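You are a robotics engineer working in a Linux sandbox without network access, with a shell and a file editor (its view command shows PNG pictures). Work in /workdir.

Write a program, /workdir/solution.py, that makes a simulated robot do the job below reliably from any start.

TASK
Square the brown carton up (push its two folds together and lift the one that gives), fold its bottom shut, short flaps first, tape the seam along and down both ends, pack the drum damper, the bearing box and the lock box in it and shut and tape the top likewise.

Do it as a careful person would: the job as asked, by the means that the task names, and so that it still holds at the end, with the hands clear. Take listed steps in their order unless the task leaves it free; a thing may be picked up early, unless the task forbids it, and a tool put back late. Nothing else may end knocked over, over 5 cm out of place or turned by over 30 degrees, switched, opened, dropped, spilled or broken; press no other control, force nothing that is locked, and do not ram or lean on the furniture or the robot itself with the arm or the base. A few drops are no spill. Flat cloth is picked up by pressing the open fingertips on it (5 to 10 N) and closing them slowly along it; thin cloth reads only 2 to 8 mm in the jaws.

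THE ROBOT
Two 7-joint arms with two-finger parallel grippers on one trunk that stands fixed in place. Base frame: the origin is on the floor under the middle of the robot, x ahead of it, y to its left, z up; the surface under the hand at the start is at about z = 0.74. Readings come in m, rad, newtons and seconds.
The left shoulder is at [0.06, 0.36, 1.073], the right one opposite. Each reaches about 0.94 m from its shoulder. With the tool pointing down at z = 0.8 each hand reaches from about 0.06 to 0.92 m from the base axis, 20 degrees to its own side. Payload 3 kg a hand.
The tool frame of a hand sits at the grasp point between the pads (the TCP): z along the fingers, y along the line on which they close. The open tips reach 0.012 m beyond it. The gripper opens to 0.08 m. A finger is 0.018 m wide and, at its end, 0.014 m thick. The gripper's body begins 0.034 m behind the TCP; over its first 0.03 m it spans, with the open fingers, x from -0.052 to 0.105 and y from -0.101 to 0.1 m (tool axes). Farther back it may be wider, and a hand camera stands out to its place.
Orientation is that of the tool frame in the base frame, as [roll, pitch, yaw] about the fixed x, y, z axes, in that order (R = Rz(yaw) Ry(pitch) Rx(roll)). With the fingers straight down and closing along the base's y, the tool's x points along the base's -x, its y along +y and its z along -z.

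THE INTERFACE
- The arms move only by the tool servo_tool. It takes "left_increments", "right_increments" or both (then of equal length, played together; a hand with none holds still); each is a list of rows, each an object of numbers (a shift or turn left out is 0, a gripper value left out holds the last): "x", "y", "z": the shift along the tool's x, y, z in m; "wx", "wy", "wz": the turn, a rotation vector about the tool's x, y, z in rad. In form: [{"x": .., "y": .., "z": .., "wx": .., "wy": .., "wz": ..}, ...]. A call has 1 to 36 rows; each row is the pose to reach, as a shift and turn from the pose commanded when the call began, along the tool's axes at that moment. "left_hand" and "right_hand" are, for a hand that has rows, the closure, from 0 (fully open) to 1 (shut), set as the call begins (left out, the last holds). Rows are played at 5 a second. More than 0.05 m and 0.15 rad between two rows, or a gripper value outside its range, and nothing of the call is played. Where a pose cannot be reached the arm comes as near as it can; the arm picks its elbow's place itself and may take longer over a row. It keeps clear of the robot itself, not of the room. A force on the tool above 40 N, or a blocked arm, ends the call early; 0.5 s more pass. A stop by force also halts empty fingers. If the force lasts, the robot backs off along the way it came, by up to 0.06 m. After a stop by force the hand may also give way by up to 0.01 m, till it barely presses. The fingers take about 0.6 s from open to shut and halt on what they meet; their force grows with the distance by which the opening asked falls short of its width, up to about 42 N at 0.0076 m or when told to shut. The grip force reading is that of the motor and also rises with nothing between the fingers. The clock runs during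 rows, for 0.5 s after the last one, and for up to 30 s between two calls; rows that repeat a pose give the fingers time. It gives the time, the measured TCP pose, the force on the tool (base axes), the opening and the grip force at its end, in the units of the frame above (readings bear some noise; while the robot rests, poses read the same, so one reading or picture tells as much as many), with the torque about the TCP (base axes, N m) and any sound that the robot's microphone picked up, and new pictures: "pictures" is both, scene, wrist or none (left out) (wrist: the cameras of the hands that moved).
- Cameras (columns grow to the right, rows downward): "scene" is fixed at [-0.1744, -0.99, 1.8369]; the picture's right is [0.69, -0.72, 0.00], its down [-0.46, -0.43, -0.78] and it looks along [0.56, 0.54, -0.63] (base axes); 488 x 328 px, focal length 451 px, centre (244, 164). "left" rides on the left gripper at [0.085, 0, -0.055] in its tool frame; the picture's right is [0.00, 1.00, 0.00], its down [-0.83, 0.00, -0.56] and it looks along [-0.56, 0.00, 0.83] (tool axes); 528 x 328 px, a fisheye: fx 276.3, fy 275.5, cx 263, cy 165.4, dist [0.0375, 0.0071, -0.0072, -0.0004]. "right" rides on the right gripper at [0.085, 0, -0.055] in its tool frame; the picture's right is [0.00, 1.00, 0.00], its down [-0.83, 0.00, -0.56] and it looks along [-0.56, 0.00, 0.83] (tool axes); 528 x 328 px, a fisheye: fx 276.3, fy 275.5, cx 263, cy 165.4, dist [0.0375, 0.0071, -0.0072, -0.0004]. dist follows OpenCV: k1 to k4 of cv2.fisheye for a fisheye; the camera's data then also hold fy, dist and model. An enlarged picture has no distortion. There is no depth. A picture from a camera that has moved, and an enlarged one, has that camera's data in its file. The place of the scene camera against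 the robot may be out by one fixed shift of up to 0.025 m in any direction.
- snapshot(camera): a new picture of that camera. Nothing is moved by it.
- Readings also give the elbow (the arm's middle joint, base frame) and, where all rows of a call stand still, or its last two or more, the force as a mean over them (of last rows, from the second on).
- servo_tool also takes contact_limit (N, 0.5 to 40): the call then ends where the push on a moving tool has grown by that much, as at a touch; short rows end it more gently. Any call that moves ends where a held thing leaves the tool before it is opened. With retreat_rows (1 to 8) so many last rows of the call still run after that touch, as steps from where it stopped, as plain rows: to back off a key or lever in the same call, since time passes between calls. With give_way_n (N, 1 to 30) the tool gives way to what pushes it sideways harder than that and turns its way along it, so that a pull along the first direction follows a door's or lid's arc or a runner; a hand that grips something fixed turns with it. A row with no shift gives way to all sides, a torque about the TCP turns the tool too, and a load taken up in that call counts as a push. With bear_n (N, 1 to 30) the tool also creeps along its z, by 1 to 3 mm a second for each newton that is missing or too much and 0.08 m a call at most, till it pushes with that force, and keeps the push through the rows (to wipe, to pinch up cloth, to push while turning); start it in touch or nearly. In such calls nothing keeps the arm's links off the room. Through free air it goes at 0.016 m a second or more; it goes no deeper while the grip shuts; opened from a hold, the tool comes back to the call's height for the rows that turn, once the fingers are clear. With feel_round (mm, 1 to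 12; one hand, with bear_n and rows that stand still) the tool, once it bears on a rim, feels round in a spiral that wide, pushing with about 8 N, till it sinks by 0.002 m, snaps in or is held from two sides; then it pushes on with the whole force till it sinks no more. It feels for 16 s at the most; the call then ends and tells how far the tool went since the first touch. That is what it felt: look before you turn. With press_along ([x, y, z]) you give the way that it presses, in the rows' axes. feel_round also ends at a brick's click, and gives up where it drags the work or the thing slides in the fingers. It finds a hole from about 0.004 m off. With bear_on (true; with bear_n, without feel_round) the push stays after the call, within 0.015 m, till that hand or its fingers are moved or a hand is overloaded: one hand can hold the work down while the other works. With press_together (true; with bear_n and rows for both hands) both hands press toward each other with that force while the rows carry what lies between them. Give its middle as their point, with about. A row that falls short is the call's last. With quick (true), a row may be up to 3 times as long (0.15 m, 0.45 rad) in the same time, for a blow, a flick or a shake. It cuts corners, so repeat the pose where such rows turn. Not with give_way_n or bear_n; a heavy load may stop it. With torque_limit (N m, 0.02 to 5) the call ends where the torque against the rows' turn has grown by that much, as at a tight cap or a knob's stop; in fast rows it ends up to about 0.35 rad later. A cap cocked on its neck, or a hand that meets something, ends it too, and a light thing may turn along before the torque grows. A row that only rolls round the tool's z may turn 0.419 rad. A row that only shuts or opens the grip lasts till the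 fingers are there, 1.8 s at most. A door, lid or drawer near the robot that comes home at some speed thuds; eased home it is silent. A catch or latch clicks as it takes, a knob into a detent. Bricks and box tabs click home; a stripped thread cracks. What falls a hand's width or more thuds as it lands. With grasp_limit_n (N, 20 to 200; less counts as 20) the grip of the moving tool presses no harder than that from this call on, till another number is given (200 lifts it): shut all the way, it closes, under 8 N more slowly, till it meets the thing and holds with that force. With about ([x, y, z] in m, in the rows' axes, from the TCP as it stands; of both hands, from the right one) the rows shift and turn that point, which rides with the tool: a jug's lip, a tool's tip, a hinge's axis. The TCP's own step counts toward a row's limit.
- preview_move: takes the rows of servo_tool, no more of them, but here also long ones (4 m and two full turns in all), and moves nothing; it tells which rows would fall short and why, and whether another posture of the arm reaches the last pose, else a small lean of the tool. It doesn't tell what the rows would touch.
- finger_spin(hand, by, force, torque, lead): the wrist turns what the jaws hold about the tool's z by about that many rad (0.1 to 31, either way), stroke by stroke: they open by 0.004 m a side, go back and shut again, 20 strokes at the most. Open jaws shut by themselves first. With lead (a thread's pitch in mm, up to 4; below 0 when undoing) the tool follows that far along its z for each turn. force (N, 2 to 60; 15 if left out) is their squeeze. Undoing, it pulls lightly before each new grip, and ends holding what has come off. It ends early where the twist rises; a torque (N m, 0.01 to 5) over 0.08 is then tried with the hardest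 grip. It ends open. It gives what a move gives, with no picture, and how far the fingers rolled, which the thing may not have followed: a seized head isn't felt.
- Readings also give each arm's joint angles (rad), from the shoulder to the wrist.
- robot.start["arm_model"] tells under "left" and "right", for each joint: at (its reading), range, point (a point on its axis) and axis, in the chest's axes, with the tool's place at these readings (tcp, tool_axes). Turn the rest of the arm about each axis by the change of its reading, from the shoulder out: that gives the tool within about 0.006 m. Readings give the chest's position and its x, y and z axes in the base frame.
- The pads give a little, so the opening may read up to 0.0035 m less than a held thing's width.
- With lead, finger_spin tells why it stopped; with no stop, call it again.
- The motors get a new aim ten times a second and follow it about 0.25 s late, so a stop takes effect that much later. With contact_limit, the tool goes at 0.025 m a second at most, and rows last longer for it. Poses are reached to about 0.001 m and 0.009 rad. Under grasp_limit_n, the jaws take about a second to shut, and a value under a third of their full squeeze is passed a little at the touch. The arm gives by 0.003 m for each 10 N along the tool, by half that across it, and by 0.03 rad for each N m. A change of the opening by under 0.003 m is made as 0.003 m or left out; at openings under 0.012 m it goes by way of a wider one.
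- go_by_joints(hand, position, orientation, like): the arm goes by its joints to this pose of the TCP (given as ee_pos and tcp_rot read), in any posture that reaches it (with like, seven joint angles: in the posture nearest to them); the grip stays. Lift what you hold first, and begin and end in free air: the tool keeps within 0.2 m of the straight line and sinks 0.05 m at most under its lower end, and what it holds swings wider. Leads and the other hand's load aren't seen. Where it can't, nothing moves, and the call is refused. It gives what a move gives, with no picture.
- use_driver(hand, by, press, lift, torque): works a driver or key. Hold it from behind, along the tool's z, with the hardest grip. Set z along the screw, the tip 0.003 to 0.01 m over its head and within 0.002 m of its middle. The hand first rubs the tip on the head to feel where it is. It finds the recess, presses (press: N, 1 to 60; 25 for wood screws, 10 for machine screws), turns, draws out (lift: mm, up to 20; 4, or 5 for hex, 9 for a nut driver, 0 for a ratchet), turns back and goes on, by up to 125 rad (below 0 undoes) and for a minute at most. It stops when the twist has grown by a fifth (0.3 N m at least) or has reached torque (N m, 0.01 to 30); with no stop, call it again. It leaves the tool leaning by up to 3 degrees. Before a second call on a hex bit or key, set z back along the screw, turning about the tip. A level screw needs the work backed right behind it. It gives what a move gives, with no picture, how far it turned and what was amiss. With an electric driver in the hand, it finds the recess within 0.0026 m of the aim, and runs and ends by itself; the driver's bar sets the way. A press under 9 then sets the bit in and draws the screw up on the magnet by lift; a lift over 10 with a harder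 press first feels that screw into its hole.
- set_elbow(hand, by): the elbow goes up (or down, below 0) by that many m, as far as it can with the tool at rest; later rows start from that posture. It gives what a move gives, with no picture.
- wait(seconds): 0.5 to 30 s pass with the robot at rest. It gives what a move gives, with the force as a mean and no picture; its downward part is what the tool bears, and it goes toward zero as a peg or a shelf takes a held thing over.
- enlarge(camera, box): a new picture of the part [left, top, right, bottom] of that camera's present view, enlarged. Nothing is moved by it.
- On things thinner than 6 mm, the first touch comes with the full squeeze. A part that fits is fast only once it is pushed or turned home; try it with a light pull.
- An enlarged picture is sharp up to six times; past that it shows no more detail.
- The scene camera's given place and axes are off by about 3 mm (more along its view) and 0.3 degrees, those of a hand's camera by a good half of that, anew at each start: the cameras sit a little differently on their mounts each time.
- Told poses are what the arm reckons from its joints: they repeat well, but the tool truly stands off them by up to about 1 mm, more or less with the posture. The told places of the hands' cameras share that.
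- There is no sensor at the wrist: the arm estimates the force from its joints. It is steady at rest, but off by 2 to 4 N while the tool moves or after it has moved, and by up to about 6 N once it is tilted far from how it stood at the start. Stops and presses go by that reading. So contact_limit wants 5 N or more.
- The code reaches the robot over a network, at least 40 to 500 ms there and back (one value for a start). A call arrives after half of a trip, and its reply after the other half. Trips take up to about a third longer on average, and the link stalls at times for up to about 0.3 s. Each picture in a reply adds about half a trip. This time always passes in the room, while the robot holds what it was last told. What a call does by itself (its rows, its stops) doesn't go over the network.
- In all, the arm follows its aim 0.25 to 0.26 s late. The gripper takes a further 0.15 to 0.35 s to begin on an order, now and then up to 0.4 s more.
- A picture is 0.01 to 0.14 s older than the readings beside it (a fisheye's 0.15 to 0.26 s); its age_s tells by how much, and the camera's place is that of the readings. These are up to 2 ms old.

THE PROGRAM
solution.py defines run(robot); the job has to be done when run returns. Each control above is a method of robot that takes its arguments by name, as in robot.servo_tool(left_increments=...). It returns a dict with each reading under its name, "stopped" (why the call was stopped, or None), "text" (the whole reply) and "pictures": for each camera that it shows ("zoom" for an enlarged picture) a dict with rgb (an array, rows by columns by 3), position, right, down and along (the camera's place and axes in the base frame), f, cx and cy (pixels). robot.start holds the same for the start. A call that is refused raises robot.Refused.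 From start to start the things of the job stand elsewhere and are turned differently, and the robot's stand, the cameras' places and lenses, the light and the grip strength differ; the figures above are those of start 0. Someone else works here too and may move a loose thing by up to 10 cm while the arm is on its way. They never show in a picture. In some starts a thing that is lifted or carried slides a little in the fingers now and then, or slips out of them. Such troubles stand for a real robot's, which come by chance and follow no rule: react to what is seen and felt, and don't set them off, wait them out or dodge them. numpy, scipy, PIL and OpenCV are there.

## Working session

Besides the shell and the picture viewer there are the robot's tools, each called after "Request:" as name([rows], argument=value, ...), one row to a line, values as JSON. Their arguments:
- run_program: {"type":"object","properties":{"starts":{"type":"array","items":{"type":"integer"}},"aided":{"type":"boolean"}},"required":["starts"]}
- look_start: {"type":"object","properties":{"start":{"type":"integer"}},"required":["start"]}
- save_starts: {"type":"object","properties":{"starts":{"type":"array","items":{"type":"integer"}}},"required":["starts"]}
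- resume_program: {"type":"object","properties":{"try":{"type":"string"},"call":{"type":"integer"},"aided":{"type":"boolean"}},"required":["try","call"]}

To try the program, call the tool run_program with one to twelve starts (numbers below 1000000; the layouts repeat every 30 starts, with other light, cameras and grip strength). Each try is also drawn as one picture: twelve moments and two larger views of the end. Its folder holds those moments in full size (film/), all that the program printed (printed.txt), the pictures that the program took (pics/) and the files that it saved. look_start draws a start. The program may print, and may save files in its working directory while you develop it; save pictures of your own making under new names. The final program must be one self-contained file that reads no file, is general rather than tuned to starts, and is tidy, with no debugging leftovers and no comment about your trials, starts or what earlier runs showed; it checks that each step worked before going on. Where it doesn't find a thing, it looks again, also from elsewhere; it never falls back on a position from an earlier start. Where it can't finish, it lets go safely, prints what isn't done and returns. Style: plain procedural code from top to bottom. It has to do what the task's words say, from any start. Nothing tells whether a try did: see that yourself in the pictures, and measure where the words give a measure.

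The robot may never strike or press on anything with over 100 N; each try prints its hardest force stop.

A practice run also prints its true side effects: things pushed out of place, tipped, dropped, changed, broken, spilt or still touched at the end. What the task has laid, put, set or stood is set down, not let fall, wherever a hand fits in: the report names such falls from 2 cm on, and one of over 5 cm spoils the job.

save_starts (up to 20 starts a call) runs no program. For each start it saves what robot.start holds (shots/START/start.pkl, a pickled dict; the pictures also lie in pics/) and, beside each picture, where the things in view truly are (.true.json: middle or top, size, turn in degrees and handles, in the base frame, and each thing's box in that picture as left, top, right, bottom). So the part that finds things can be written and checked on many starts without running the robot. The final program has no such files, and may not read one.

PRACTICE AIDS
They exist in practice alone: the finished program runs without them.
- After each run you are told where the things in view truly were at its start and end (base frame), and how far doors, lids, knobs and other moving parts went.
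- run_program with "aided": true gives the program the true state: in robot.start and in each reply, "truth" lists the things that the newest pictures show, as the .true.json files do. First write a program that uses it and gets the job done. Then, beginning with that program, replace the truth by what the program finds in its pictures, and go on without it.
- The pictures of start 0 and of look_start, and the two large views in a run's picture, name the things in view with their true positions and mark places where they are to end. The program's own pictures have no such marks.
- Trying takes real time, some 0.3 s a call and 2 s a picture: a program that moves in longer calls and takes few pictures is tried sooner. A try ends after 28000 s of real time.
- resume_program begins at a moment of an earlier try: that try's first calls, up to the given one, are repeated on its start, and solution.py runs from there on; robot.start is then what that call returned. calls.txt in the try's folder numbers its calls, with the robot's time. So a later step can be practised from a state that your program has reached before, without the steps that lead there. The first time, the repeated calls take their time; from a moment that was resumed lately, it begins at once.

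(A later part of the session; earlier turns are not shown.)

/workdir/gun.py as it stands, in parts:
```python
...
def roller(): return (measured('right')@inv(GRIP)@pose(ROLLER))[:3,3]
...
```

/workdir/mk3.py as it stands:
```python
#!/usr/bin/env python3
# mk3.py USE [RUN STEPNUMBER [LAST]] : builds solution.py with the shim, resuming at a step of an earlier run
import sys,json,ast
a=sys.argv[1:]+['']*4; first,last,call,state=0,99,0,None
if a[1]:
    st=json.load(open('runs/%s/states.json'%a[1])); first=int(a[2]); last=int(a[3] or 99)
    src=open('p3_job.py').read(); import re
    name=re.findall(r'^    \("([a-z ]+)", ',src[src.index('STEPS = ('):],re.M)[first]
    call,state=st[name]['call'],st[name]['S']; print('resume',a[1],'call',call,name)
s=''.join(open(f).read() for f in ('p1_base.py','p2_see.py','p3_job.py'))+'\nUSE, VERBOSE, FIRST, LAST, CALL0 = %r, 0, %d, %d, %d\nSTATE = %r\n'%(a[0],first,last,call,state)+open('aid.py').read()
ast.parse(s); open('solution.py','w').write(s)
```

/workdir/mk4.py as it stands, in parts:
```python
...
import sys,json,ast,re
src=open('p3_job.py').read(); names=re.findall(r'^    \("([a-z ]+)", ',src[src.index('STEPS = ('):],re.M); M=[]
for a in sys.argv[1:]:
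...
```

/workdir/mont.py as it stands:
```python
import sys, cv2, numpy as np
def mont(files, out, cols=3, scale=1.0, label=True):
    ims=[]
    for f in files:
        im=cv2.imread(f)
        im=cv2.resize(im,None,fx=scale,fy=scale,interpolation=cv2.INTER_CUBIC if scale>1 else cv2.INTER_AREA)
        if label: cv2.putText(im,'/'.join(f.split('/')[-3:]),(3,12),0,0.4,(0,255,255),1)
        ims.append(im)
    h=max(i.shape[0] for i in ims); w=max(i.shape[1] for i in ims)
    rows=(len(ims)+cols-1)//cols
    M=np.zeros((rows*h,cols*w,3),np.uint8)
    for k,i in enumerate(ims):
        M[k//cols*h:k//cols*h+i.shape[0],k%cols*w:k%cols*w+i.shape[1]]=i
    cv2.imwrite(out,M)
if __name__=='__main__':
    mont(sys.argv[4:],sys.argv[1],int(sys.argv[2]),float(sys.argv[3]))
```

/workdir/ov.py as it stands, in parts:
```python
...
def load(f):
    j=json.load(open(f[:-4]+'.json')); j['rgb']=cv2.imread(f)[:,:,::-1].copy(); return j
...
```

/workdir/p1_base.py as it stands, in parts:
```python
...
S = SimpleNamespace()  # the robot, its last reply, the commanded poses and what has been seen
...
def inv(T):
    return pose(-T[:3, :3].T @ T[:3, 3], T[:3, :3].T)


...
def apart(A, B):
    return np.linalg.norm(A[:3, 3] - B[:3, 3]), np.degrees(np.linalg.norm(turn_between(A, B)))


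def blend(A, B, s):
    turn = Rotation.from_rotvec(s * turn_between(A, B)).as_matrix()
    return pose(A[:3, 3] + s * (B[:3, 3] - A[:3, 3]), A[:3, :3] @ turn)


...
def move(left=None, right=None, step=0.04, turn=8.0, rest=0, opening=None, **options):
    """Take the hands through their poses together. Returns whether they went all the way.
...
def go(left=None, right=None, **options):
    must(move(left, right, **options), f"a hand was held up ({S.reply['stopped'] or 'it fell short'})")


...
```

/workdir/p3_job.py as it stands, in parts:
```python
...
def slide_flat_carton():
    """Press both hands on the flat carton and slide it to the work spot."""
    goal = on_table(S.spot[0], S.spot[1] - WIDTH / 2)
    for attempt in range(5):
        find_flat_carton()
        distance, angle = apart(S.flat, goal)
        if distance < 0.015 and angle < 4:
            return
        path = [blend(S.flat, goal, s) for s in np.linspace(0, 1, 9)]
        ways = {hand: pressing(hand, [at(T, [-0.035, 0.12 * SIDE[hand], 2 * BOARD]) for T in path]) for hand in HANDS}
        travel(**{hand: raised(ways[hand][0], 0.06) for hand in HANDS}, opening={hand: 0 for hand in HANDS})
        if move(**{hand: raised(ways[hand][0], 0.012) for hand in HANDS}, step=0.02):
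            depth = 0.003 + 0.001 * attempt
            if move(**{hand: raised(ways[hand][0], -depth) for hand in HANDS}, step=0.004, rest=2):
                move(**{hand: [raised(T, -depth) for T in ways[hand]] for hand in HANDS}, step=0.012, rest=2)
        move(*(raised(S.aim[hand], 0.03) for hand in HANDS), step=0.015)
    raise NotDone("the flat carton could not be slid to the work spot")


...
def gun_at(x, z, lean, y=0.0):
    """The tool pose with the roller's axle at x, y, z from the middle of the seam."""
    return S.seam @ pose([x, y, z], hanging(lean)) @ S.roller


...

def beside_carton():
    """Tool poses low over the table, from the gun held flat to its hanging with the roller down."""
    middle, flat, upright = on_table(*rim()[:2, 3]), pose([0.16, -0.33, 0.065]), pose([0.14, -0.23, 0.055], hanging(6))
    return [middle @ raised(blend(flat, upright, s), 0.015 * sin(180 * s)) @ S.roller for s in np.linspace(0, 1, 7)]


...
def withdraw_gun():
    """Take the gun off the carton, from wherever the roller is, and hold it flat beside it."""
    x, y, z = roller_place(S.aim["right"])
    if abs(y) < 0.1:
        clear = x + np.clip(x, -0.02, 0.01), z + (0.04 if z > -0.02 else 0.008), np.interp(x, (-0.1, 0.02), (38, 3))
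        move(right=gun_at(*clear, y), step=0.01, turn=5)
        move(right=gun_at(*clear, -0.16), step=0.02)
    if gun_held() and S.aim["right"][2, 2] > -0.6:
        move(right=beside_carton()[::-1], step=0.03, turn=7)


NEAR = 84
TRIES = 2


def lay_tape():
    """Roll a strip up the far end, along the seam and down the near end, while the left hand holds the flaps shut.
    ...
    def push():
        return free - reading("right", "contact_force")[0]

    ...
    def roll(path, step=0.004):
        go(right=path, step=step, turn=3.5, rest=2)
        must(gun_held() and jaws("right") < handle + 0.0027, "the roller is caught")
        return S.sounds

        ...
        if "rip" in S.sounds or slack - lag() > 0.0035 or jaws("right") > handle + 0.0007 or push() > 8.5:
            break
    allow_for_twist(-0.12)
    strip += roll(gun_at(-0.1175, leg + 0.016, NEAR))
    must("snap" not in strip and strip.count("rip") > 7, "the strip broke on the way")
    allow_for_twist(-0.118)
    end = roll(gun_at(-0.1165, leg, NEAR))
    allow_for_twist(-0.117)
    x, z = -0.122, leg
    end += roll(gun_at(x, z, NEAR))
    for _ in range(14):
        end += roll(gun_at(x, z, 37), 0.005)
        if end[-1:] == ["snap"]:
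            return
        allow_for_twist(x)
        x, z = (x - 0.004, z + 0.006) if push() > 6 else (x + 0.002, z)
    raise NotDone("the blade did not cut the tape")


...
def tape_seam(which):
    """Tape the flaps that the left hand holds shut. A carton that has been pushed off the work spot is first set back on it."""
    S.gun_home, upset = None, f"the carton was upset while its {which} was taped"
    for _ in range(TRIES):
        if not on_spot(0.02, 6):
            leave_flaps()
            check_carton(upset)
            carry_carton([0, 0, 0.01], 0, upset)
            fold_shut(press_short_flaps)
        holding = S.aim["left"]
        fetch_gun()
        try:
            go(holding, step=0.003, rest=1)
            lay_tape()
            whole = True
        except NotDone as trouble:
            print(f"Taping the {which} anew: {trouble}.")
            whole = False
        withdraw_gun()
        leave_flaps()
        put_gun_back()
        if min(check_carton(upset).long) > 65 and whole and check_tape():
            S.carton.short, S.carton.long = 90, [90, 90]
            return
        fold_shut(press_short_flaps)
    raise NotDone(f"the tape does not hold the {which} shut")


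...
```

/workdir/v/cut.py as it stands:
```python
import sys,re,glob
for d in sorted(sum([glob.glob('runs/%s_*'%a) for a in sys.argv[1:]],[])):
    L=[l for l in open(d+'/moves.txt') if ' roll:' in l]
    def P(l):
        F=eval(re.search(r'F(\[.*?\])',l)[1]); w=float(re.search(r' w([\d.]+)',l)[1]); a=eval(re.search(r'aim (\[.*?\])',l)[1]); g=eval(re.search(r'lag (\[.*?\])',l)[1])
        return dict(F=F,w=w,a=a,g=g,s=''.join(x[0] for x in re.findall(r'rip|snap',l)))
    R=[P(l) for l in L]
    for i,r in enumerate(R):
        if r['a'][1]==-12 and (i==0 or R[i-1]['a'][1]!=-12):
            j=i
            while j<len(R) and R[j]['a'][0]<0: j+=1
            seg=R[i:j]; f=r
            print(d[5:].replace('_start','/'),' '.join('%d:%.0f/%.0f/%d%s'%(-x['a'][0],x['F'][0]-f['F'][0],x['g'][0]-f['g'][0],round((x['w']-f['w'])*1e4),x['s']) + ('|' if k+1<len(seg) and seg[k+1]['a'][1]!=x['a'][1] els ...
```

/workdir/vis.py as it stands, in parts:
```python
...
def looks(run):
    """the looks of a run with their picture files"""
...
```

Request:
resume_program(try="072_start101", call=120, aided=true)

```text
start 101: the program ran to its end; ended at 386 s after 83 calls; force stops 0; side effects: none; picture: runs/075_start101/film.png
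truly, at the start (base frame, m): brown carton middle [0.717, -0.159, 0.742], turned -111.0 degrees; drum damper middle [0.785, 0.017, 0.753], turned -6.0 degrees; brown carton inside top [0.675, -0.143, 0.818], turned -111.0 degrees; bearing box middle [0.704, 0.188, 0.752], turned -74.0 degrees; lock box middle [0.861, 0.111, 0.759], turned -16.0 degrees; brown carton back bottom flap middle [0.581, -0.268, 0.751], turned to 0.0 degrees (shut 90.0, open 0.0); brown carton back wall middle [0.664, -0.299, 0.751], turned to 178.0 degrees (shut 90.0, open 0.0); brown carton front bottom flap middle [0.634, -0.128, 0.742], turned to 0.0 degrees (shut 90.0, open 0.0); brown carton left bottom flap middle [0.648, -0.101, 0.748], turned to 0.0 degrees (shut 90.0, open 0.0); brown carton back top flap middle [0.747, -0.331, 0.751], turned to 0.0 degrees (shut 90.0, open 0.0); brown carton left wall middle [0.728, -0.131, 0.748], turned to 2.0 degrees (shut 90.0, open 0.0); brown carton front top flap middle [0.8, -0.19, 0.742], turned to 0.0 degrees (shut 90.0, open 0.0); brown carton left top flap middle [0.807, -0.161, 0.748], turned to 0.0 degrees (shut 90.0, open 0.0)
truly, at the end (base frame, m): brown carton middle [0.656, 0.015, 0.866], turned -178.0 degrees; drum damper middle [0.722, 0.302, 0.753], turned 0.0 degrees; brown carton inside top [0.658, -0.062, 0.911], turned -178.0 degrees; bearing box middle [0.721, 0.211, 0.752], turned -90.0 degrees; lock box middle [0.721, 0.392, 0.759], turned 1.0 degrees; brown carton back bottom flap middle [0.653, -0.101, 0.917], turned to 89.7 degrees (shut 90.0, open 0.0); brown carton front bottom flap middle [0.657, -0.024, 0.917], turned to 90.2 degrees (shut 90.0, open 0.0); brown carton back wall middle [0.654, -0.139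, 0.866], turned to 92.6 degrees (shut 90.0, open 0.0); brown carton right bottom flap middle [0.586, -0.066, 0.913], turned to 89.9 degrees (shut 90.0, open 0.0); brown carton left bottom flap middle [0.724, -0.058, 0.913], turned to 89.9 degrees (shut 90.0, open 0.0); brown carton right wall middle [0.548, -0.066, 0.866], turned to 87.4 degrees (shut 90.0, open 0.0); brown carton left wall middle [0.762, -0.059, 0.866], turned to 87.4 degrees (shut 90.0, open 0.0); brown carton back top flap middle [0.654, -0.138, 0.778], turned to 1.2 degrees (shut 90.0, open 0.0); brown carton front top flap middle [0.656, 0.013, 0.778], turned to 1.9 degrees (shut 90.0, open 0.0); brown carton right top flap middle [0.548, -0.066, 0.782], turned to -0.0 degrees (shut 90.0, open 0.0)
truly, parts that move: brown carton back bottom flap turns from 90 (shut) to 0 (open) degrees: 0 at the start, -0.1 to 90.2 on the way, 89.7 at the end; brown carton back wall turns from 90 (shut) to 0 (open) degrees: 178 at the start, 45 to 178 on the way, 92.6 at the end; brown carton front bottom flap turns from 90 (shut) to 0 (open) degrees: 0 at the start, 0 to 90.3 on the way, 90.2 at the end; brown carton left bottom flap turns from 90 (shut) to 0 (open) degrees: 0 at the start, 0 to 119.1 on the way, 89.9 at the end; brown carton back top flap turns from 90 (shut) to 0 (open) degrees: 0 at the start, 0 to 3.5 on the way, 1.2 at the end; brown carton left wall turns from 90 (shut) to 0 (open) degrees: 2 at the start, 2 to 135 on the way, 87.4 at the end; brown carton front top flap turns from 90 (shut) to 0 (open) degrees: 0 at the start, 0 to 2.4 on the way, 1.9 at the end; brown carton left top flap turns from 90 (shut) to 0 (open) degrees: 0 at the start, 0 to 0 on the way, 0 at the end
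The carton is packed and taped at the bottom and the top.
```

Request:
resume_program(try="072_start102", call=121, aided=true)

```text
start 102: the program ran to its end; ended at 445 s after 73 calls; force stops 0; side effects: none; picture: runs/076_start102/film.png
truly, at the start (base frame, m): brown carton middle [0.734, -0.173, 0.742], turned -83.0 degrees; drum damper middle [0.674, 0.031, 0.753], turned 7.0 degrees; brown carton inside top [0.69, -0.178, 0.818], turned -83.0 degrees; bearing box middle [0.631, 0.163, 0.752], turned -90.0 degrees; lock box middle [0.899, 0.088, 0.759], turned -24.0 degrees; brown carton back bottom flap middle [0.663, -0.332, 0.751], turned to 0.0 degrees (shut 90.0, open 0.0); brown carton front bottom flap middle [0.646, -0.183, 0.742], turned to 0.0 degrees (shut 90.0, open 0.0); brown carton left bottom flap middle [0.646, -0.153, 0.748], turned to 0.0 degrees (shut 90.0, open 0.0); brown carton back wall middle [0.751, -0.322, 0.751], turned to 178.0 degrees (shut 90.0, open 0.0); brown carton right wall middle [0.755, -0.352, 0.744], turned to 2.0 degrees (shut 90.0, open 0.0); brown carton left wall middle [0.731, -0.143, 0.748], turned to 2.0 degrees (shut 90.0, open 0.0); brown carton back top flap middle [0.84, -0.312, 0.751], turned to 0.0 degrees (shut 90.0, open 0.0); brown carton front top flap middle [0.822, -0.163, 0.742], turned to 0.0 degrees (shut 90.0, open 0.0); brown carton left top flap middle [0.815, -0.133, 0.748], turned to 0.0 degrees (shut 90.0, open 0.0); red tape gun middle [0.773, -0.562, 0.769], turned -6.0 degrees
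truly, at the end (base frame, m): brown carton middle [0.658, -0.016, 0.866], turned -180.0 degrees; drum damper middle [0.722, 0.31, 0.753], turned 0.0 degrees; brown carton inside top [0.658, -0.092, 0.911], turned -180.0 degrees; bearing box middle [0.721, 0.4, 0.752], turned -90.0 degrees; lock box middle [0.781, 0.221, 0.759], turned 0.0 degrees; brown carton back bottom flap middle [0.657, -0.131, 0.917], turned to 89.6 degrees (shut 90.0, open 0.0); brown carton front bottom flap middle [0.658, -0.054, 0.917], turned to 90.2 degrees (shut 90.0, open 0.0); brown carton back wall middle [0.657, -0.169, 0.866], turned to 90.3 degrees (shut 90.0, open 0.0); brown carton right bottom flap middle [0.589, -0.093, 0.913], turned to 89.9 degrees (shut 90.0, open 0.0); brown carton left bottom flap middle [0.726, -0.092, 0.913], turned to 89.9 degrees (shut 90.0, open 0.0); brown carton right wall middle [0.551, -0.093, 0.866], turned to 89.7 degrees (shut 90.0, open 0.0); brown carton left wall middle [0.764, -0.092, 0.866], turned to 89.7 degrees (shut 90.0, open 0.0); brown carton back top flap middle [0.657, -0.168, 0.778], turned to 1.3 degrees (shut 90.0, open 0.0); brown carton front top flap middle [0.658, -0.017, 0.778], turned to 1.8 degrees (shut 90.0, open 0.0); brown carton right top flap middle [0.551, -0.093, 0.782], turned to -0.0 degrees (shut 90.0, open 0.0); brown carton left top flap middle [0.764, -0.092, 0.782], turned to 0.0 degrees (shut 90.0, open 0.0)
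truly, parts that move: brown carton back bottom flap turns from 90 (shut) to 0 (open) degrees: 0 at the start, -0.1 to 90 on the way, 89.6 at the end; brown carton front bottom flap turns from 90 (shut) to 0 (open) degrees: 0 at the start, 0 to 90.3 on the way, 90.2 at the end; brown carton left bottom flap turns from 90 (shut) to 0 (open) degrees: 0 at the start, 0 to 117.5 on the way, 89.9 at the end; brown carton back wall turns from 90 (shut) to 0 (open) degrees: 178 at the start, 45 to 178 on the way, 90.3 at the end; brown carton right wall turns from 90 (shut) to 0 (open) degrees: 2 at the start, 2 to 135 on the way, 89.7 at the end; brown carton left wall turns from 90 (shut) to 0 (open) degrees: 2 at the start, 2 to 135 on the way, 89.7 at the end; brown carton back top flap turns from 90 (shut) to 0 (open) degrees: 0 at the start, 0 to 6 on the way, 1.3 at the end; brown carton front top flap turns from 90 (shut) to 0 (open) degrees: 0 at the start, 0 to 2.8 on the way, 1.8 at the end
The carton is packed and taped at the bottom and the top.
```

Request:
resume_program(try="072_start121", call=122, aided=true)

```text
start 121: the program ran to its end; ended at 342 s after 64 calls; force stops 0; side effects: none; picture: runs/077_start121/film.png
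truly, at the start (base frame, m): brown carton middle [0.74, -0.182, 0.742], turned -121.0 degrees; drum damper middle [0.715, 0.014, 0.753], turned -8.0 degrees; brown carton inside top [0.702, -0.159, 0.818], turned -121.0 degrees; bearing box middle [0.693, 0.201, 0.752], turned -69.0 degrees; lock box middle [0.84, 0.207, 0.759], turned -35.0 degrees; brown carton back bottom flap middle [0.587, -0.265, 0.751], turned to 0.0 degrees (shut 90.0, open 0.0); brown carton right bottom flap middle [0.575, -0.293, 0.744], turned to -0.0 degrees (shut 90.0, open 0.0); brown carton back wall middle [0.663, -0.311, 0.751], turned to 178.0 degrees (shut 90.0, open 0.0); brown carton front bottom flap middle [0.664, -0.137, 0.742], turned to 0.0 degrees (shut 90.0, open 0.0); brown carton left bottom flap middle [0.683, -0.113, 0.748], turned to 0.0 degrees (shut 90.0, open 0.0); brown carton back top flap middle [0.74, -0.356, 0.751], turned to 0.0 degrees (shut 90.0, open 0.0); brown carton left wall middle [0.756, -0.156, 0.748], turned to 2.0 degrees (shut 90.0, open 0.0); brown carton front top flap middle [0.816, -0.228, 0.742], turned to 0.0 degrees (shut 90.0, open 0.0); brown carton left top flap middle [0.828, -0.2, 0.748], turned to 0.0 degrees (shut 90.0, open 0.0); red tape gun middle [0.752, -0.517, 0.769], turned -8.0 degrees
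truly, at the end (base frame, m): brown carton middle [0.645, -0.007, 0.866], turned 180.0 degrees; drum damper middle [0.723, 0.311, 0.753], turned 0.0 degrees; brown carton inside top [0.645, -0.084, 0.911], turned 180.0 degrees; bearing box middle [0.692, 0.22, 0.752], turned -91.0 degrees; lock box middle [0.719, 0.401, 0.759], turned -178.0 degrees; brown carton right bottom flap middle [0.576, -0.084, 0.915], turned to 87.3 degrees (shut 90.0, open 0.0); brown carton front bottom flap middle [0.645, -0.038, 0.94], turned to 52.3 degrees (shut 90.0, open 0.0); brown carton back bottom flap middle [0.644, -0.131, 0.94], turned to 52.3 degrees (shut 90.0, open 0.0); brown carton right wall middle [0.538, -0.084, 0.866], turned to 89.7 degrees (shut 90.0, open 0.0); brown carton left bottom flap middle [0.713, -0.085, 0.915], turned to 87.3 degrees (shut 90.0, open 0.0); brown carton back wall middle [0.644, -0.161, 0.866], turned to 90.3 degrees (shut 90.0, open 0.0); brown carton left wall middle [0.751, -0.085, 0.866], turned to 89.7 degrees (shut 90.0, open 0.0); brown carton right top flap middle [0.538, -0.084, 0.782], turned to -0.0 degrees (shut 90.0, open 0.0); brown carton front top flap middle [0.645, -0.008, 0.778], turned to 1.5 degrees (shut 90.0, open 0.0); brown carton back top flap middle [0.644, -0.16, 0.778], turned to 1.2 degrees (shut 90.0, open 0.0); brown carton left top flap middle [0.751, -0.085, 0.782], turned to 0.0 degrees (shut 90.0, open 0.0)
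truly, parts that move: brown carton back bottom flap turns from 90 (shut) to 0 (open) degrees: 0 at the start, -0.2 to 90 on the way, 52.3 at the end; brown carton right bottom flap turns from 90 (shut) to 0 (open) degrees: -0 at the start, -0 to 117.8 on the way, 87.3 at the end; brown carton back wall turns from 90 (shut) to 0 (open) degrees: 178 at the start, 45 to 178 on the way, 90.3 at the end; brown carton front bottom flap turns from 90 (shut) to 0 (open) degrees: 0 at the start, 0 to 90 on the way, 52.3 at the end; brown carton left bottom flap turns from 90 (shut) to 0 (open) degrees: 0 at the start, 0 to 118.9 on the way, 87.3 at the end; brown carton back top flap turns from 90 (shut) to 0 (open) degrees: 0 at the start, 0 to 5.6 on the way, 1.2 at the end; brown carton left wall turns from 90 (shut) to 0 (open) degrees: 2 at the start, 2 to 135 on the way, 89.7 at the end; brown carton front top flap turns from 90 (shut) to 0 (open) degrees: 0 at the start, 0 to 2.3 on the way, 1.5 at the end
Stopped: the tape gun is not to be seen lying on its side. Not done: taping the bottom.
```

Request:
resume_program(try="072_start107", call=326, aided=true)

```text
start 107: the program ran to its end; ended at 904 s after 110 calls; force stops 0; side effects: drum damper was let fall 3 cm into its place; bearing box was let fall 4 cm into its place; lock box was let fall 2 cm into its place; picture: runs/078_start107/film.png
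truly, at the start (base frame, m): brown carton middle [0.719, -0.174, 0.742], turned -78.0 degrees; drum damper middle [0.754, 0.09, 0.753], turned 17.0 degrees; brown carton inside top [0.675, -0.184, 0.818], turned -78.0 degrees; bearing box middle [0.707, 0.2, 0.752], turned -97.0 degrees; lock box middle [0.886, 0.179, 0.759], turned -8.0 degrees; brown carton back bottom flap middle [0.664, -0.34, 0.751], turned to 0.0 degrees (shut 90.0, open 0.0); brown carton right bottom flap middle [0.674, -0.368, 0.744], turned to -0.0 degrees (shut 90.0, open 0.0); brown carton front bottom flap middle [0.632, -0.193, 0.742], turned to 0.0 degrees (shut 90.0, open 0.0); brown carton back wall middle [0.751, -0.321, 0.751], turned to 178.0 degrees (shut 90.0, open 0.0); brown carton left bottom flap middle [0.629, -0.163, 0.748], turned to 0.0 degrees (shut 90.0, open 0.0); brown carton right wall middle [0.757, -0.35, 0.744], turned to 2.0 degrees (shut 90.0, open 0.0); brown carton left wall middle [0.712, -0.145, 0.748], turned to 2.0 degrees (shut 90.0, open 0.0); brown carton back top flap middle [0.838, -0.302, 0.751], turned to 0.0 degrees (shut 90.0, open 0.0); red tape gun middle [0.735, -0.541, 0.769], turned 3.0 degrees; brown carton front top flap middle [0.806, -0.155, 0.742], turned to 0.0 degrees (shut 90.0, open 0.0); brown carton left top flap middle [0.795, -0.127, 0.748], turned to 0.0 degrees (shut 90.0, open 0.0)
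truly, at the end (base frame, m): brown carton middle [0.654, -0.003, 0.792], turned 2.0 degrees; brown carton front top flap middle [0.656, -0.041, 0.843], turned to 90.1 degrees (shut 90.0, open 0.0); brown carton back top flap middle [0.665, -0.118, 0.843], turned to 89.9 degrees (shut 90.0, open 0.0); brown carton left top flap middle [0.592, -0.08, 0.839], turned to 89.8 degrees (shut 90.0, open 0.0); brown carton back wall middle [0.666, -0.156, 0.792], turned to 92.5 degrees (shut 90.0, open 0.0); brown carton right top flap middle [0.729, -0.078, 0.839], turned to 89.8 degrees (shut 90.0, open 0.0); brown carton left wall middle [0.554, -0.084, 0.792], turned to 87.5 degrees (shut 90.0, open 0.0); brown carton right wall middle [0.767, -0.075, 0.792], turned to 87.5 degrees (shut 90.0, open 0.0)
truly, parts that move: brown carton back bottom flap turns from 90 (shut) to 0 (open) degrees: 0 at the start, 0 to 90.3 on the way, 90 at the end; brown carton right bottom flap turns from 90 (shut) to 0 (open) degrees: -0 at the start, -0 to 116.7 on the way, 89.7 at the end; brown carton front bottom flap turns from 90 (shut) to 0 (open) degrees: 0 at the start, 0 to 90.3 on the way, 90 at the end; brown carton back wall turns from 90 (shut) to 0 (open) degrees: 178 at the start, 45 to 178 on the way, 92.5 at the end; brown carton left bottom flap turns from 90 (shut) to 0 (open) degrees: 0 at the start, 0 to 118.3 on the way, 89.7 at the end; brown carton right wall turns from 90 (shut) to 0 (open) degrees: 2 at the start, 2 to 135 on the way, 87.5 at the end; brown carton left wall turns from 90 (shut) to 0 (open) degrees: 2 at the start, 2 to 135 on the way, 87.5 at the end; brown carton back top flap turns from 90 (shut) to 0 (open) degrees: 0 at the start, -130.6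 to 90.3 on the way, 89.9 at the end
The carton is packed and taped at the bottom and the top.
```

```bash
cd /workdir; python3 v/cut.py 075 076 077 078; grep "tape #\|  ! " runs/07[5-8]*/seen.txt | cut -c6-220
```

```text
075/101 124:-5/-1/2r| 117:-9/-2/2r| 116:-8/-3/2r 122:-0/1/3 122:-2/1/13 120:-1/0/13 118:-2/-0/13 116:-1/0/13 114:-1/0/13 112:-2/0/13 110:-4/-1/13 108:-6/-3/13s
076/102 124:-3/0/0 122:-7/-1/0r| 117:-8/-2/0r| 116:-10/-3/0r 122:-3/1/0 122:-1/1/0s
078/107 124:-3/-1/0 122:-4/-3/0r| 117:-5/-3/0r| 116:-7/-4/0rsr 122:-0/1/0 122:-0/1/2r 120:1/0/2 118:2/0/2 116:-1/-2/2s
075_start101/seen.txt:   tape #203 True .###############............ ##############.............. 
076_start102/seen.txt:   tape #194 True ################............ ###############............. 
077_start121/seen.txt:  ! #130 ['bring_gun:1290', 'fetch_gun:1410'] stopped in row 26 (right hand): the held thing left the tool; the commanded pose is now the measured one
078_start107/seen.txt:   tape #436 True .########################### ##########################.. 
```

```bash
cd /workdir; python3 - <<'E'
def sub(f, a, b, n=1):
    s=open(f).read(); assert s.count(a)==n, (f, a[:50], s.count(a)); open(f,'w').write(s.replace(a,b))
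P='p3_job.py'
sub(P,'''def beside_carton():''','''def by_roller(path):
    """The path with poses put in, so that the gun turns about its roller."""
    frames = [T @ inv(S.roller) for T in [S.aim["right"], *path]]
    return [blend(A, B, s) @ S.roller for A, B in zip(frames, frames[1:]) for s in np.linspace(0, 1, 2 + int(apart(A, B)[1] / 8.5))[1:]]


def beside_carton():''')
sub(P,'''        move(right=gun_at(*clear, y), step=0.01, turn=5)''','''        move(right=by_roller([gun_at(*clear, y)]), step=0.01, turn=5)''')
sub(P,'''        go(right=path, step=step, turn=3.5, rest=2)''','''        go(right=by_roller(path if isinstance(path, list) else [path]), step=step, turn=3.5, rest=2)''')
sub(P,'''    x, z = -0.122, leg
    end += roll(gun_at(x, z, NEAR))
    for _ in range(14):
        end += roll(gun_at(x, z, 37), 0.005)
''','''    x, z = -0.121, leg
    end += roll(gun_at(x, z, 84))
    for _ in range(14):
        end += roll(gun_at(x, z, 36), 0.005)
''')
sub(P,'''if push() > 6 else''','''if push() > 7 else''')
sub(P,'''NEAR = 84
TRIES = 2


''','')
s=open(P).read().replace('NEAR)','84)').replace('range(TRIES)','range(5)'); open(P,'w').write(s)
E
grep -n "NEAR\|TRIES" p3_job.py; grep "gun #" runs/077*/seen.txt | head -4 | cut -c1-150; python3 - <<'E'
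import json
L=json.load(open('/workdir/runs/077_start121/looks.json'))
for l in L[1:4]:
    g=l['truth'].get('red tape gun'); print(l['call'], g and {k:g[k] for k in g if k in('centre','yaw','tilt')})
E
f=($(ls runs/077_start121/pics/*right.png | tail -12 | head -4)); python3 mont.py /tmp/a.png 2 1.0 ${f[@]}
```

```text
   gun #126 true [0.752, -0.517] -8 err [-2.4, -2.0] mm 0.1 deg
   gun #136 true [0.945, -0.144] -117 err [-11.8, -8.4] mm -16.4 deg
   gun #139 ([0.945, -0.144], -117) | None
   gun #142 true [0.945, -0.144] -117 err [-1.6, -0.4] mm -20.5 deg
136 {'centre': [0.945, -0.144, 0.767], 'yaw': -117.0, 'tilt': 176}
139 {'centre': [0.945, -0.144, 0.767], 'yaw': -117.0, 'tilt': 176}
142 {'centre': [0.945, -0.144, 0.767], 'yaw': -117.0, 'tilt': 176}
```

View /tmp/a.png

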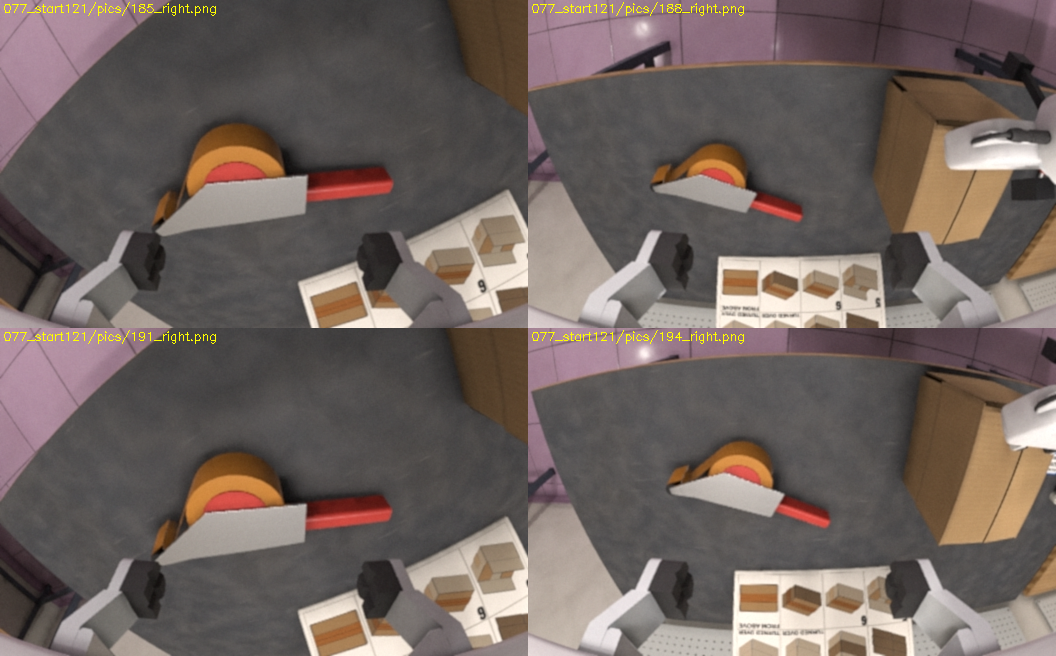

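```bash
cd /workdir; python3 mk3.py all
```

```text
(no output)
```

Request:
run_program(starts=[120,122,123,124,125,126,127,128,129,130,131,132], aided=true)

```text
start 120: the program ran to its end; ended at 798 s after 367 calls; force stops 0; side effects: drum damper was let fall 3 cm into its place; bearing box was let fall 3 cm into its place; picture: runs/079_start120/film.png
truly, at the start (base frame, m): brown carton middle [0.751, -0.132, 0.742], turned -108.0 degrees; drum damper middle [0.657, 0.074, 0.753], turned 12.0 degrees; brown carton inside top [0.709, -0.118, 0.818], turned -108.0 degrees; bearing box middle [0.701, 0.172, 0.752], turned -73.0 degrees; lock box middle [0.859, 0.174, 0.759], turned 8.0 degrees; brown carton back bottom flap middle [0.62, -0.246, 0.751], turned to 0.0 degrees (shut 90.0, open 0.0); brown carton right bottom flap middle [0.614, -0.276, 0.744], turned to -0.0 degrees (shut 90.0, open 0.0); brown carton back wall middle [0.704, -0.274, 0.751], turned to 178.0 degrees (shut 90.0, open 0.0); brown carton front bottom flap middle [0.667, -0.104, 0.742], turned to 0.0 degrees (shut 90.0, open 0.0); brown carton left bottom flap middle [0.68, -0.077, 0.748], turned to 0.0 degrees (shut 90.0, open 0.0); brown carton back top flap middle [0.789, -0.302, 0.751], turned to 0.0 degrees (shut 90.0, open 0.0); brown carton left wall middle [0.76, -0.103, 0.748], turned to 2.0 degrees (shut 90.0, open 0.0); brown carton front top flap middle [0.835, -0.159, 0.742], turned to 0.0 degrees (shut 90.0, open 0.0)
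truly, at the end (base frame, m): brown carton middle [0.657, -0.006, 0.792], turned 0.0 degrees; brown carton back top flap middle [0.662, -0.121, 0.843], turned to 89.9 degrees (shut 90.0, open 0.0); brown carton front top flap middle [0.656, -0.044, 0.843], turned to 90.1 degrees (shut 90.0, open 0.0); brown carton left top flap middle [0.591, -0.081, 0.839], turned to 89.8 degrees (shut 90.0, open 0.0); brown carton back wall middle [0.662, -0.16, 0.792], turned to 92.6 degrees (shut 90.0, open 0.0); brown carton right top flap middle [0.728, -0.085, 0.839], turned to 89.8 degrees (shut 90.0, open 0.0); brown carton left wall middle [0.553, -0.082, 0.792], turned to 87.4 degrees (shut 90.0, open 0.0); brown carton right wall middle [0.766, -0.084, 0.792], turned to 87.4 degrees (shut 90.0, open 0.0)
truly, parts that move: brown carton back bottom flap turns from 90 (shut) to 0 (open) degrees: 0 at the start, -0.3 to 90.1 on the way, 90 at the end; brown carton right bottom flap turns from 90 (shut) to 0 (open) degrees: -0 at the start, -0 to 119.7 on the way, 89.7 at the end; brown carton back wall turns from 90 (shut) to 0 (open) degrees: 178 at the start, 46.5 to 178 on the way, 92.6 at the end; brown carton front bottom flap turns from 90 (shut) to 0 (open) degrees: 0 at the start, 0 to 90.3 on the way, 90 at the end; brown carton left bottom flap turns from 90 (shut) to 0 (open) degrees: 0 at the start, 0 to 119.4 on the way, 89.7 at the end; brown carton back top flap turns from 90 (shut) to 0 (open) degrees: 0 at the start, -134.5 to 90.3 on the way, 89.9 at the end; brown carton left wall turns from 90 (shut) to 0 (open) degrees: 2 at the start, 2 to 133.5 on the way, 87.4 at the end; brown carton front top flap turns from 90 (shut) to 0 (open) degrees: 0 at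 the start, -128.6 to 90.3 on the way, 90.1 at the end
The carton is packed and taped at the bottom and the top.

start 122: the program ran to its end; ended at 786 s after 406 calls; force stops 0; side effects: drum damper was let fall 2 cm into its place; bearing box was let fall 3 cm into its place; lock box was let fall 2 cm into its place; picture: runs/079_start122/film.png
truly, at the start (base frame, m): brown carton middle [0.671, -0.129, 0.742], turned -80.0 degrees; drum damper middle [0.714, 0.029, 0.753], turned 2.0 degrees; brown carton inside top [0.627, -0.137, 0.818], turned -80.0 degrees; bearing box middle [0.663, 0.214, 0.752], turned -69.0 degrees; lock box middle [0.836, 0.126, 0.759], turned -9.0 degrees; brown carton back bottom flap middle [0.611, -0.292, 0.751], turned to 0.0 degrees (shut 90.0, open 0.0); brown carton front bottom flap middle [0.583, -0.145, 0.742], turned to 0.0 degrees (shut 90.0, open 0.0); brown carton left bottom flap middle [0.582, -0.115, 0.748], turned to 0.0 degrees (shut 90.0, open 0.0); brown carton right bottom flap middle [0.62, -0.321, 0.744], turned to -0.0 degrees (shut 90.0, open 0.0); brown carton back wall middle [0.698, -0.276, 0.751], turned to 178.0 degrees (shut 90.0, open 0.0); brown carton left wall middle [0.665, -0.099, 0.748], turned to 2.0 degrees (shut 90.0, open 0.0); brown carton right wall middle [0.703, -0.306, 0.744], turned to 2.0 degrees (shut 90.0, open 0.0); brown carton left top flap middle [0.749, -0.084, 0.748], turned to 0.0 degrees (shut 90.0, open 0.0); brown carton back top flap middle [0.785, -0.26, 0.751], turned to 0.0 degrees (shut 90.0, open 0.0); brown carton front top flap middle [0.758, -0.113, 0.742], turned to 0.0 degrees (shut 90.0, open 0.0); brown carton right top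 flap middle [0.787, -0.291, 0.744], turned to -0.0 degrees (shut 90.0, open 0.0)
truly, at the end (base frame, m): brown carton middle [0.658, 0.0, 0.792], turned -3.0 degrees; brown carton front top flap middle [0.656, -0.038, 0.843], turned to 90.2 degrees (shut 90.0, open 0.0); brown carton back top flap middle [0.655, -0.115, 0.843], turned to 89.9 degrees (shut 90.0, open 0.0); brown carton left top flap middle [0.587, -0.072, 0.839], turned to 89.9 degrees (shut 90.0, open 0.0); brown carton back wall middle [0.653, -0.153, 0.792], turned to 91.1 degrees (shut 90.0, open 0.0); brown carton right top flap middle [0.724, -0.081, 0.839], turned to 89.9 degrees (shut 90.0, open 0.0); brown carton left wall middle [0.549, -0.071, 0.792], turned to 88.9 degrees (shut 90.0, open 0.0); brown carton right wall middle [0.762, -0.082, 0.792], turned to 88.9 degrees (shut 90.0, open 0.0)
truly, parts that move: brown carton back bottom flap turns from 90 (shut) to 0 (open) degrees: 0 at the start, -0.5 to 90.3 on the way, 90 at the end; brown carton front bottom flap turns from 90 (shut) to 0 (open) degrees: 0 at the start, 0 to 90.3 on the way, 90 at the end; brown carton left bottom flap turns from 90 (shut) to 0 (open) degrees: 0 at the start, 0 to 117.7 on the way, 89.7 at the end; brown carton right bottom flap turns from 90 (shut) to 0 (open) degrees: -0 at the start, -0 to 118.4 on the way, 89.7 at the end; brown carton back wall turns from 90 (shut) to 0 (open) degrees: 178 at the start, 45 to 178 on the way, 91.1 at the end; brown carton left wall turns from 90 (shut) to 0 (open) degrees: 2 at the start, 2 to 135 on the way, 88.9 at the end; brown carton right wall turns from 90 (shut) to 0 (open) degrees: 2 at the start, 2 to 135 on the way, 88.9 at the end; brown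 carton left top flap turns from 90 (shut) to 0 (open) degrees: 0 at the start, 0 to 90 on the way, 89.9 at the end
The carton is packed and taped at the bottom and the top.

start 123: the program ran to its end; ended at 736 s after 370 calls; force stops 0; side effects: drum damper was let fall 2 cm into its place; bearing box was let fall 2 cm into its place; lock box was let fall 2 cm into its place; picture: runs/079_start123/film.png
truly, at the start (base frame, m): brown carton middle [0.672, -0.145, 0.742], turned -85.0 degrees; drum damper middle [0.797, 0.063, 0.753], turned 2.0 degrees; brown carton inside top [0.627, -0.149, 0.818], turned -85.0 degrees; bearing box middle [0.716, 0.176, 0.752], turned -51.0 degrees; lock box middle [0.905, 0.147, 0.759], turned -16.0 degrees; brown carton back bottom flap middle [0.597, -0.302, 0.751], turned to 0.0 degrees (shut 90.0, open 0.0); brown carton front bottom flap middle [0.583, -0.153, 0.742], turned to 0.0 degrees (shut 90.0, open 0.0); brown carton left bottom flap middle [0.584, -0.123, 0.748], turned to 0.0 degrees (shut 90.0, open 0.0); brown carton right bottom flap middle [0.604, -0.332, 0.744], turned to -0.0 degrees (shut 90.0, open 0.0); brown carton back wall middle [0.686, -0.294, 0.751], turned to 178.0 degrees (shut 90.0, open 0.0); brown carton left wall middle [0.669, -0.115, 0.748], turned to 2.0 degrees (shut 90.0, open 0.0); brown carton right wall middle [0.689, -0.324, 0.744], turned to 2.0 degrees (shut 90.0, open 0.0); brown carton back top flap middle [0.774, -0.285, 0.751], turned to 0.0 degrees (shut 90.0, open 0.0); brown carton left top flap middle [0.754, -0.107, 0.748], turned to 0.0 degrees (shut 90.0, open 0.0); brown carton front top flap middle [0.76, -0.136, 0.742], turned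 to 0.0 degrees (shut 90.0, open 0.0); brown carton right top flap middle [0.773, -0.316, 0.744], turned to -0.0 degrees (shut 90.0, open 0.0)
truly, at the end (base frame, m): brown carton middle [0.677, -0.002, 0.792], turned -1.0 degrees; brown carton front top flap middle [0.676, -0.04, 0.843], turned to 90.2 degrees (shut 90.0, open 0.0); brown carton back top flap middle [0.68, -0.117, 0.843], turned to 89.9 degrees (shut 90.0, open 0.0); brown carton left top flap middle [0.609, -0.077, 0.839], turned to 89.9 degrees (shut 90.0, open 0.0); brown carton back wall middle [0.679, -0.156, 0.792], turned to 91.8 degrees (shut 90.0, open 0.0); brown carton right top flap middle [0.747, -0.081, 0.839], turned to 89.9 degrees (shut 90.0, open 0.0); brown carton left wall middle [0.571, -0.077, 0.792], turned to 88.2 degrees (shut 90.0, open 0.0); brown carton front bottom flap middle [0.676, -0.04, 0.742], turned to 90.0 degrees (shut 90.0, open 0.0); brown carton right wall middle [0.785, -0.08, 0.792], turned to 88.2 degrees (shut 90.0, open 0.0)
truly, parts that move: brown carton back bottom flap turns from 90 (shut) to 0 (open) degrees: 0 at the start, -0.1 to 90.1 on the way, 90 at the end; brown carton front bottom flap turns from 90 (shut) to 0 (open) degrees: 0 at the start, 0 to 90.3 on the way, 90 at the end; brown carton left bottom flap turns from 90 (shut) to 0 (open) degrees: 0 at the start, 0 to 117.9 on the way, 89.7 at the end; brown carton right bottom flap turns from 90 (shut) to 0 (open) degrees: -0 at the start, -0 to 119.7 on the way, 89.7 at the end; brown carton back wall turns from 90 (shut) to 0 (open) degrees: 178 at the start, 45 to 178 on the way, 91.8 at the end; brown carton left wall turns from 90 (shut) to 0 (open) degrees: 2 at the start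, 2 to 135 on the way, 88.2 at the end; brown carton right wall turns from 90 (shut) to 0 (open) degrees: 2 at the start, 2 to 135 on the way, 88.2 at the end; brown carton back top flap turns from 90 (shut) to 0 (open) degrees: 0 at the start, -131.7 to 90.3 on the way, 89.9 at the end
The carton is packed and taped at the bottom and the top.

start 124: the program ran to its end; ended at 708 s after 356 calls; force stops 0; side effects: drum damper was let fall 2 cm into its place; picture: runs/079_start124/film.png
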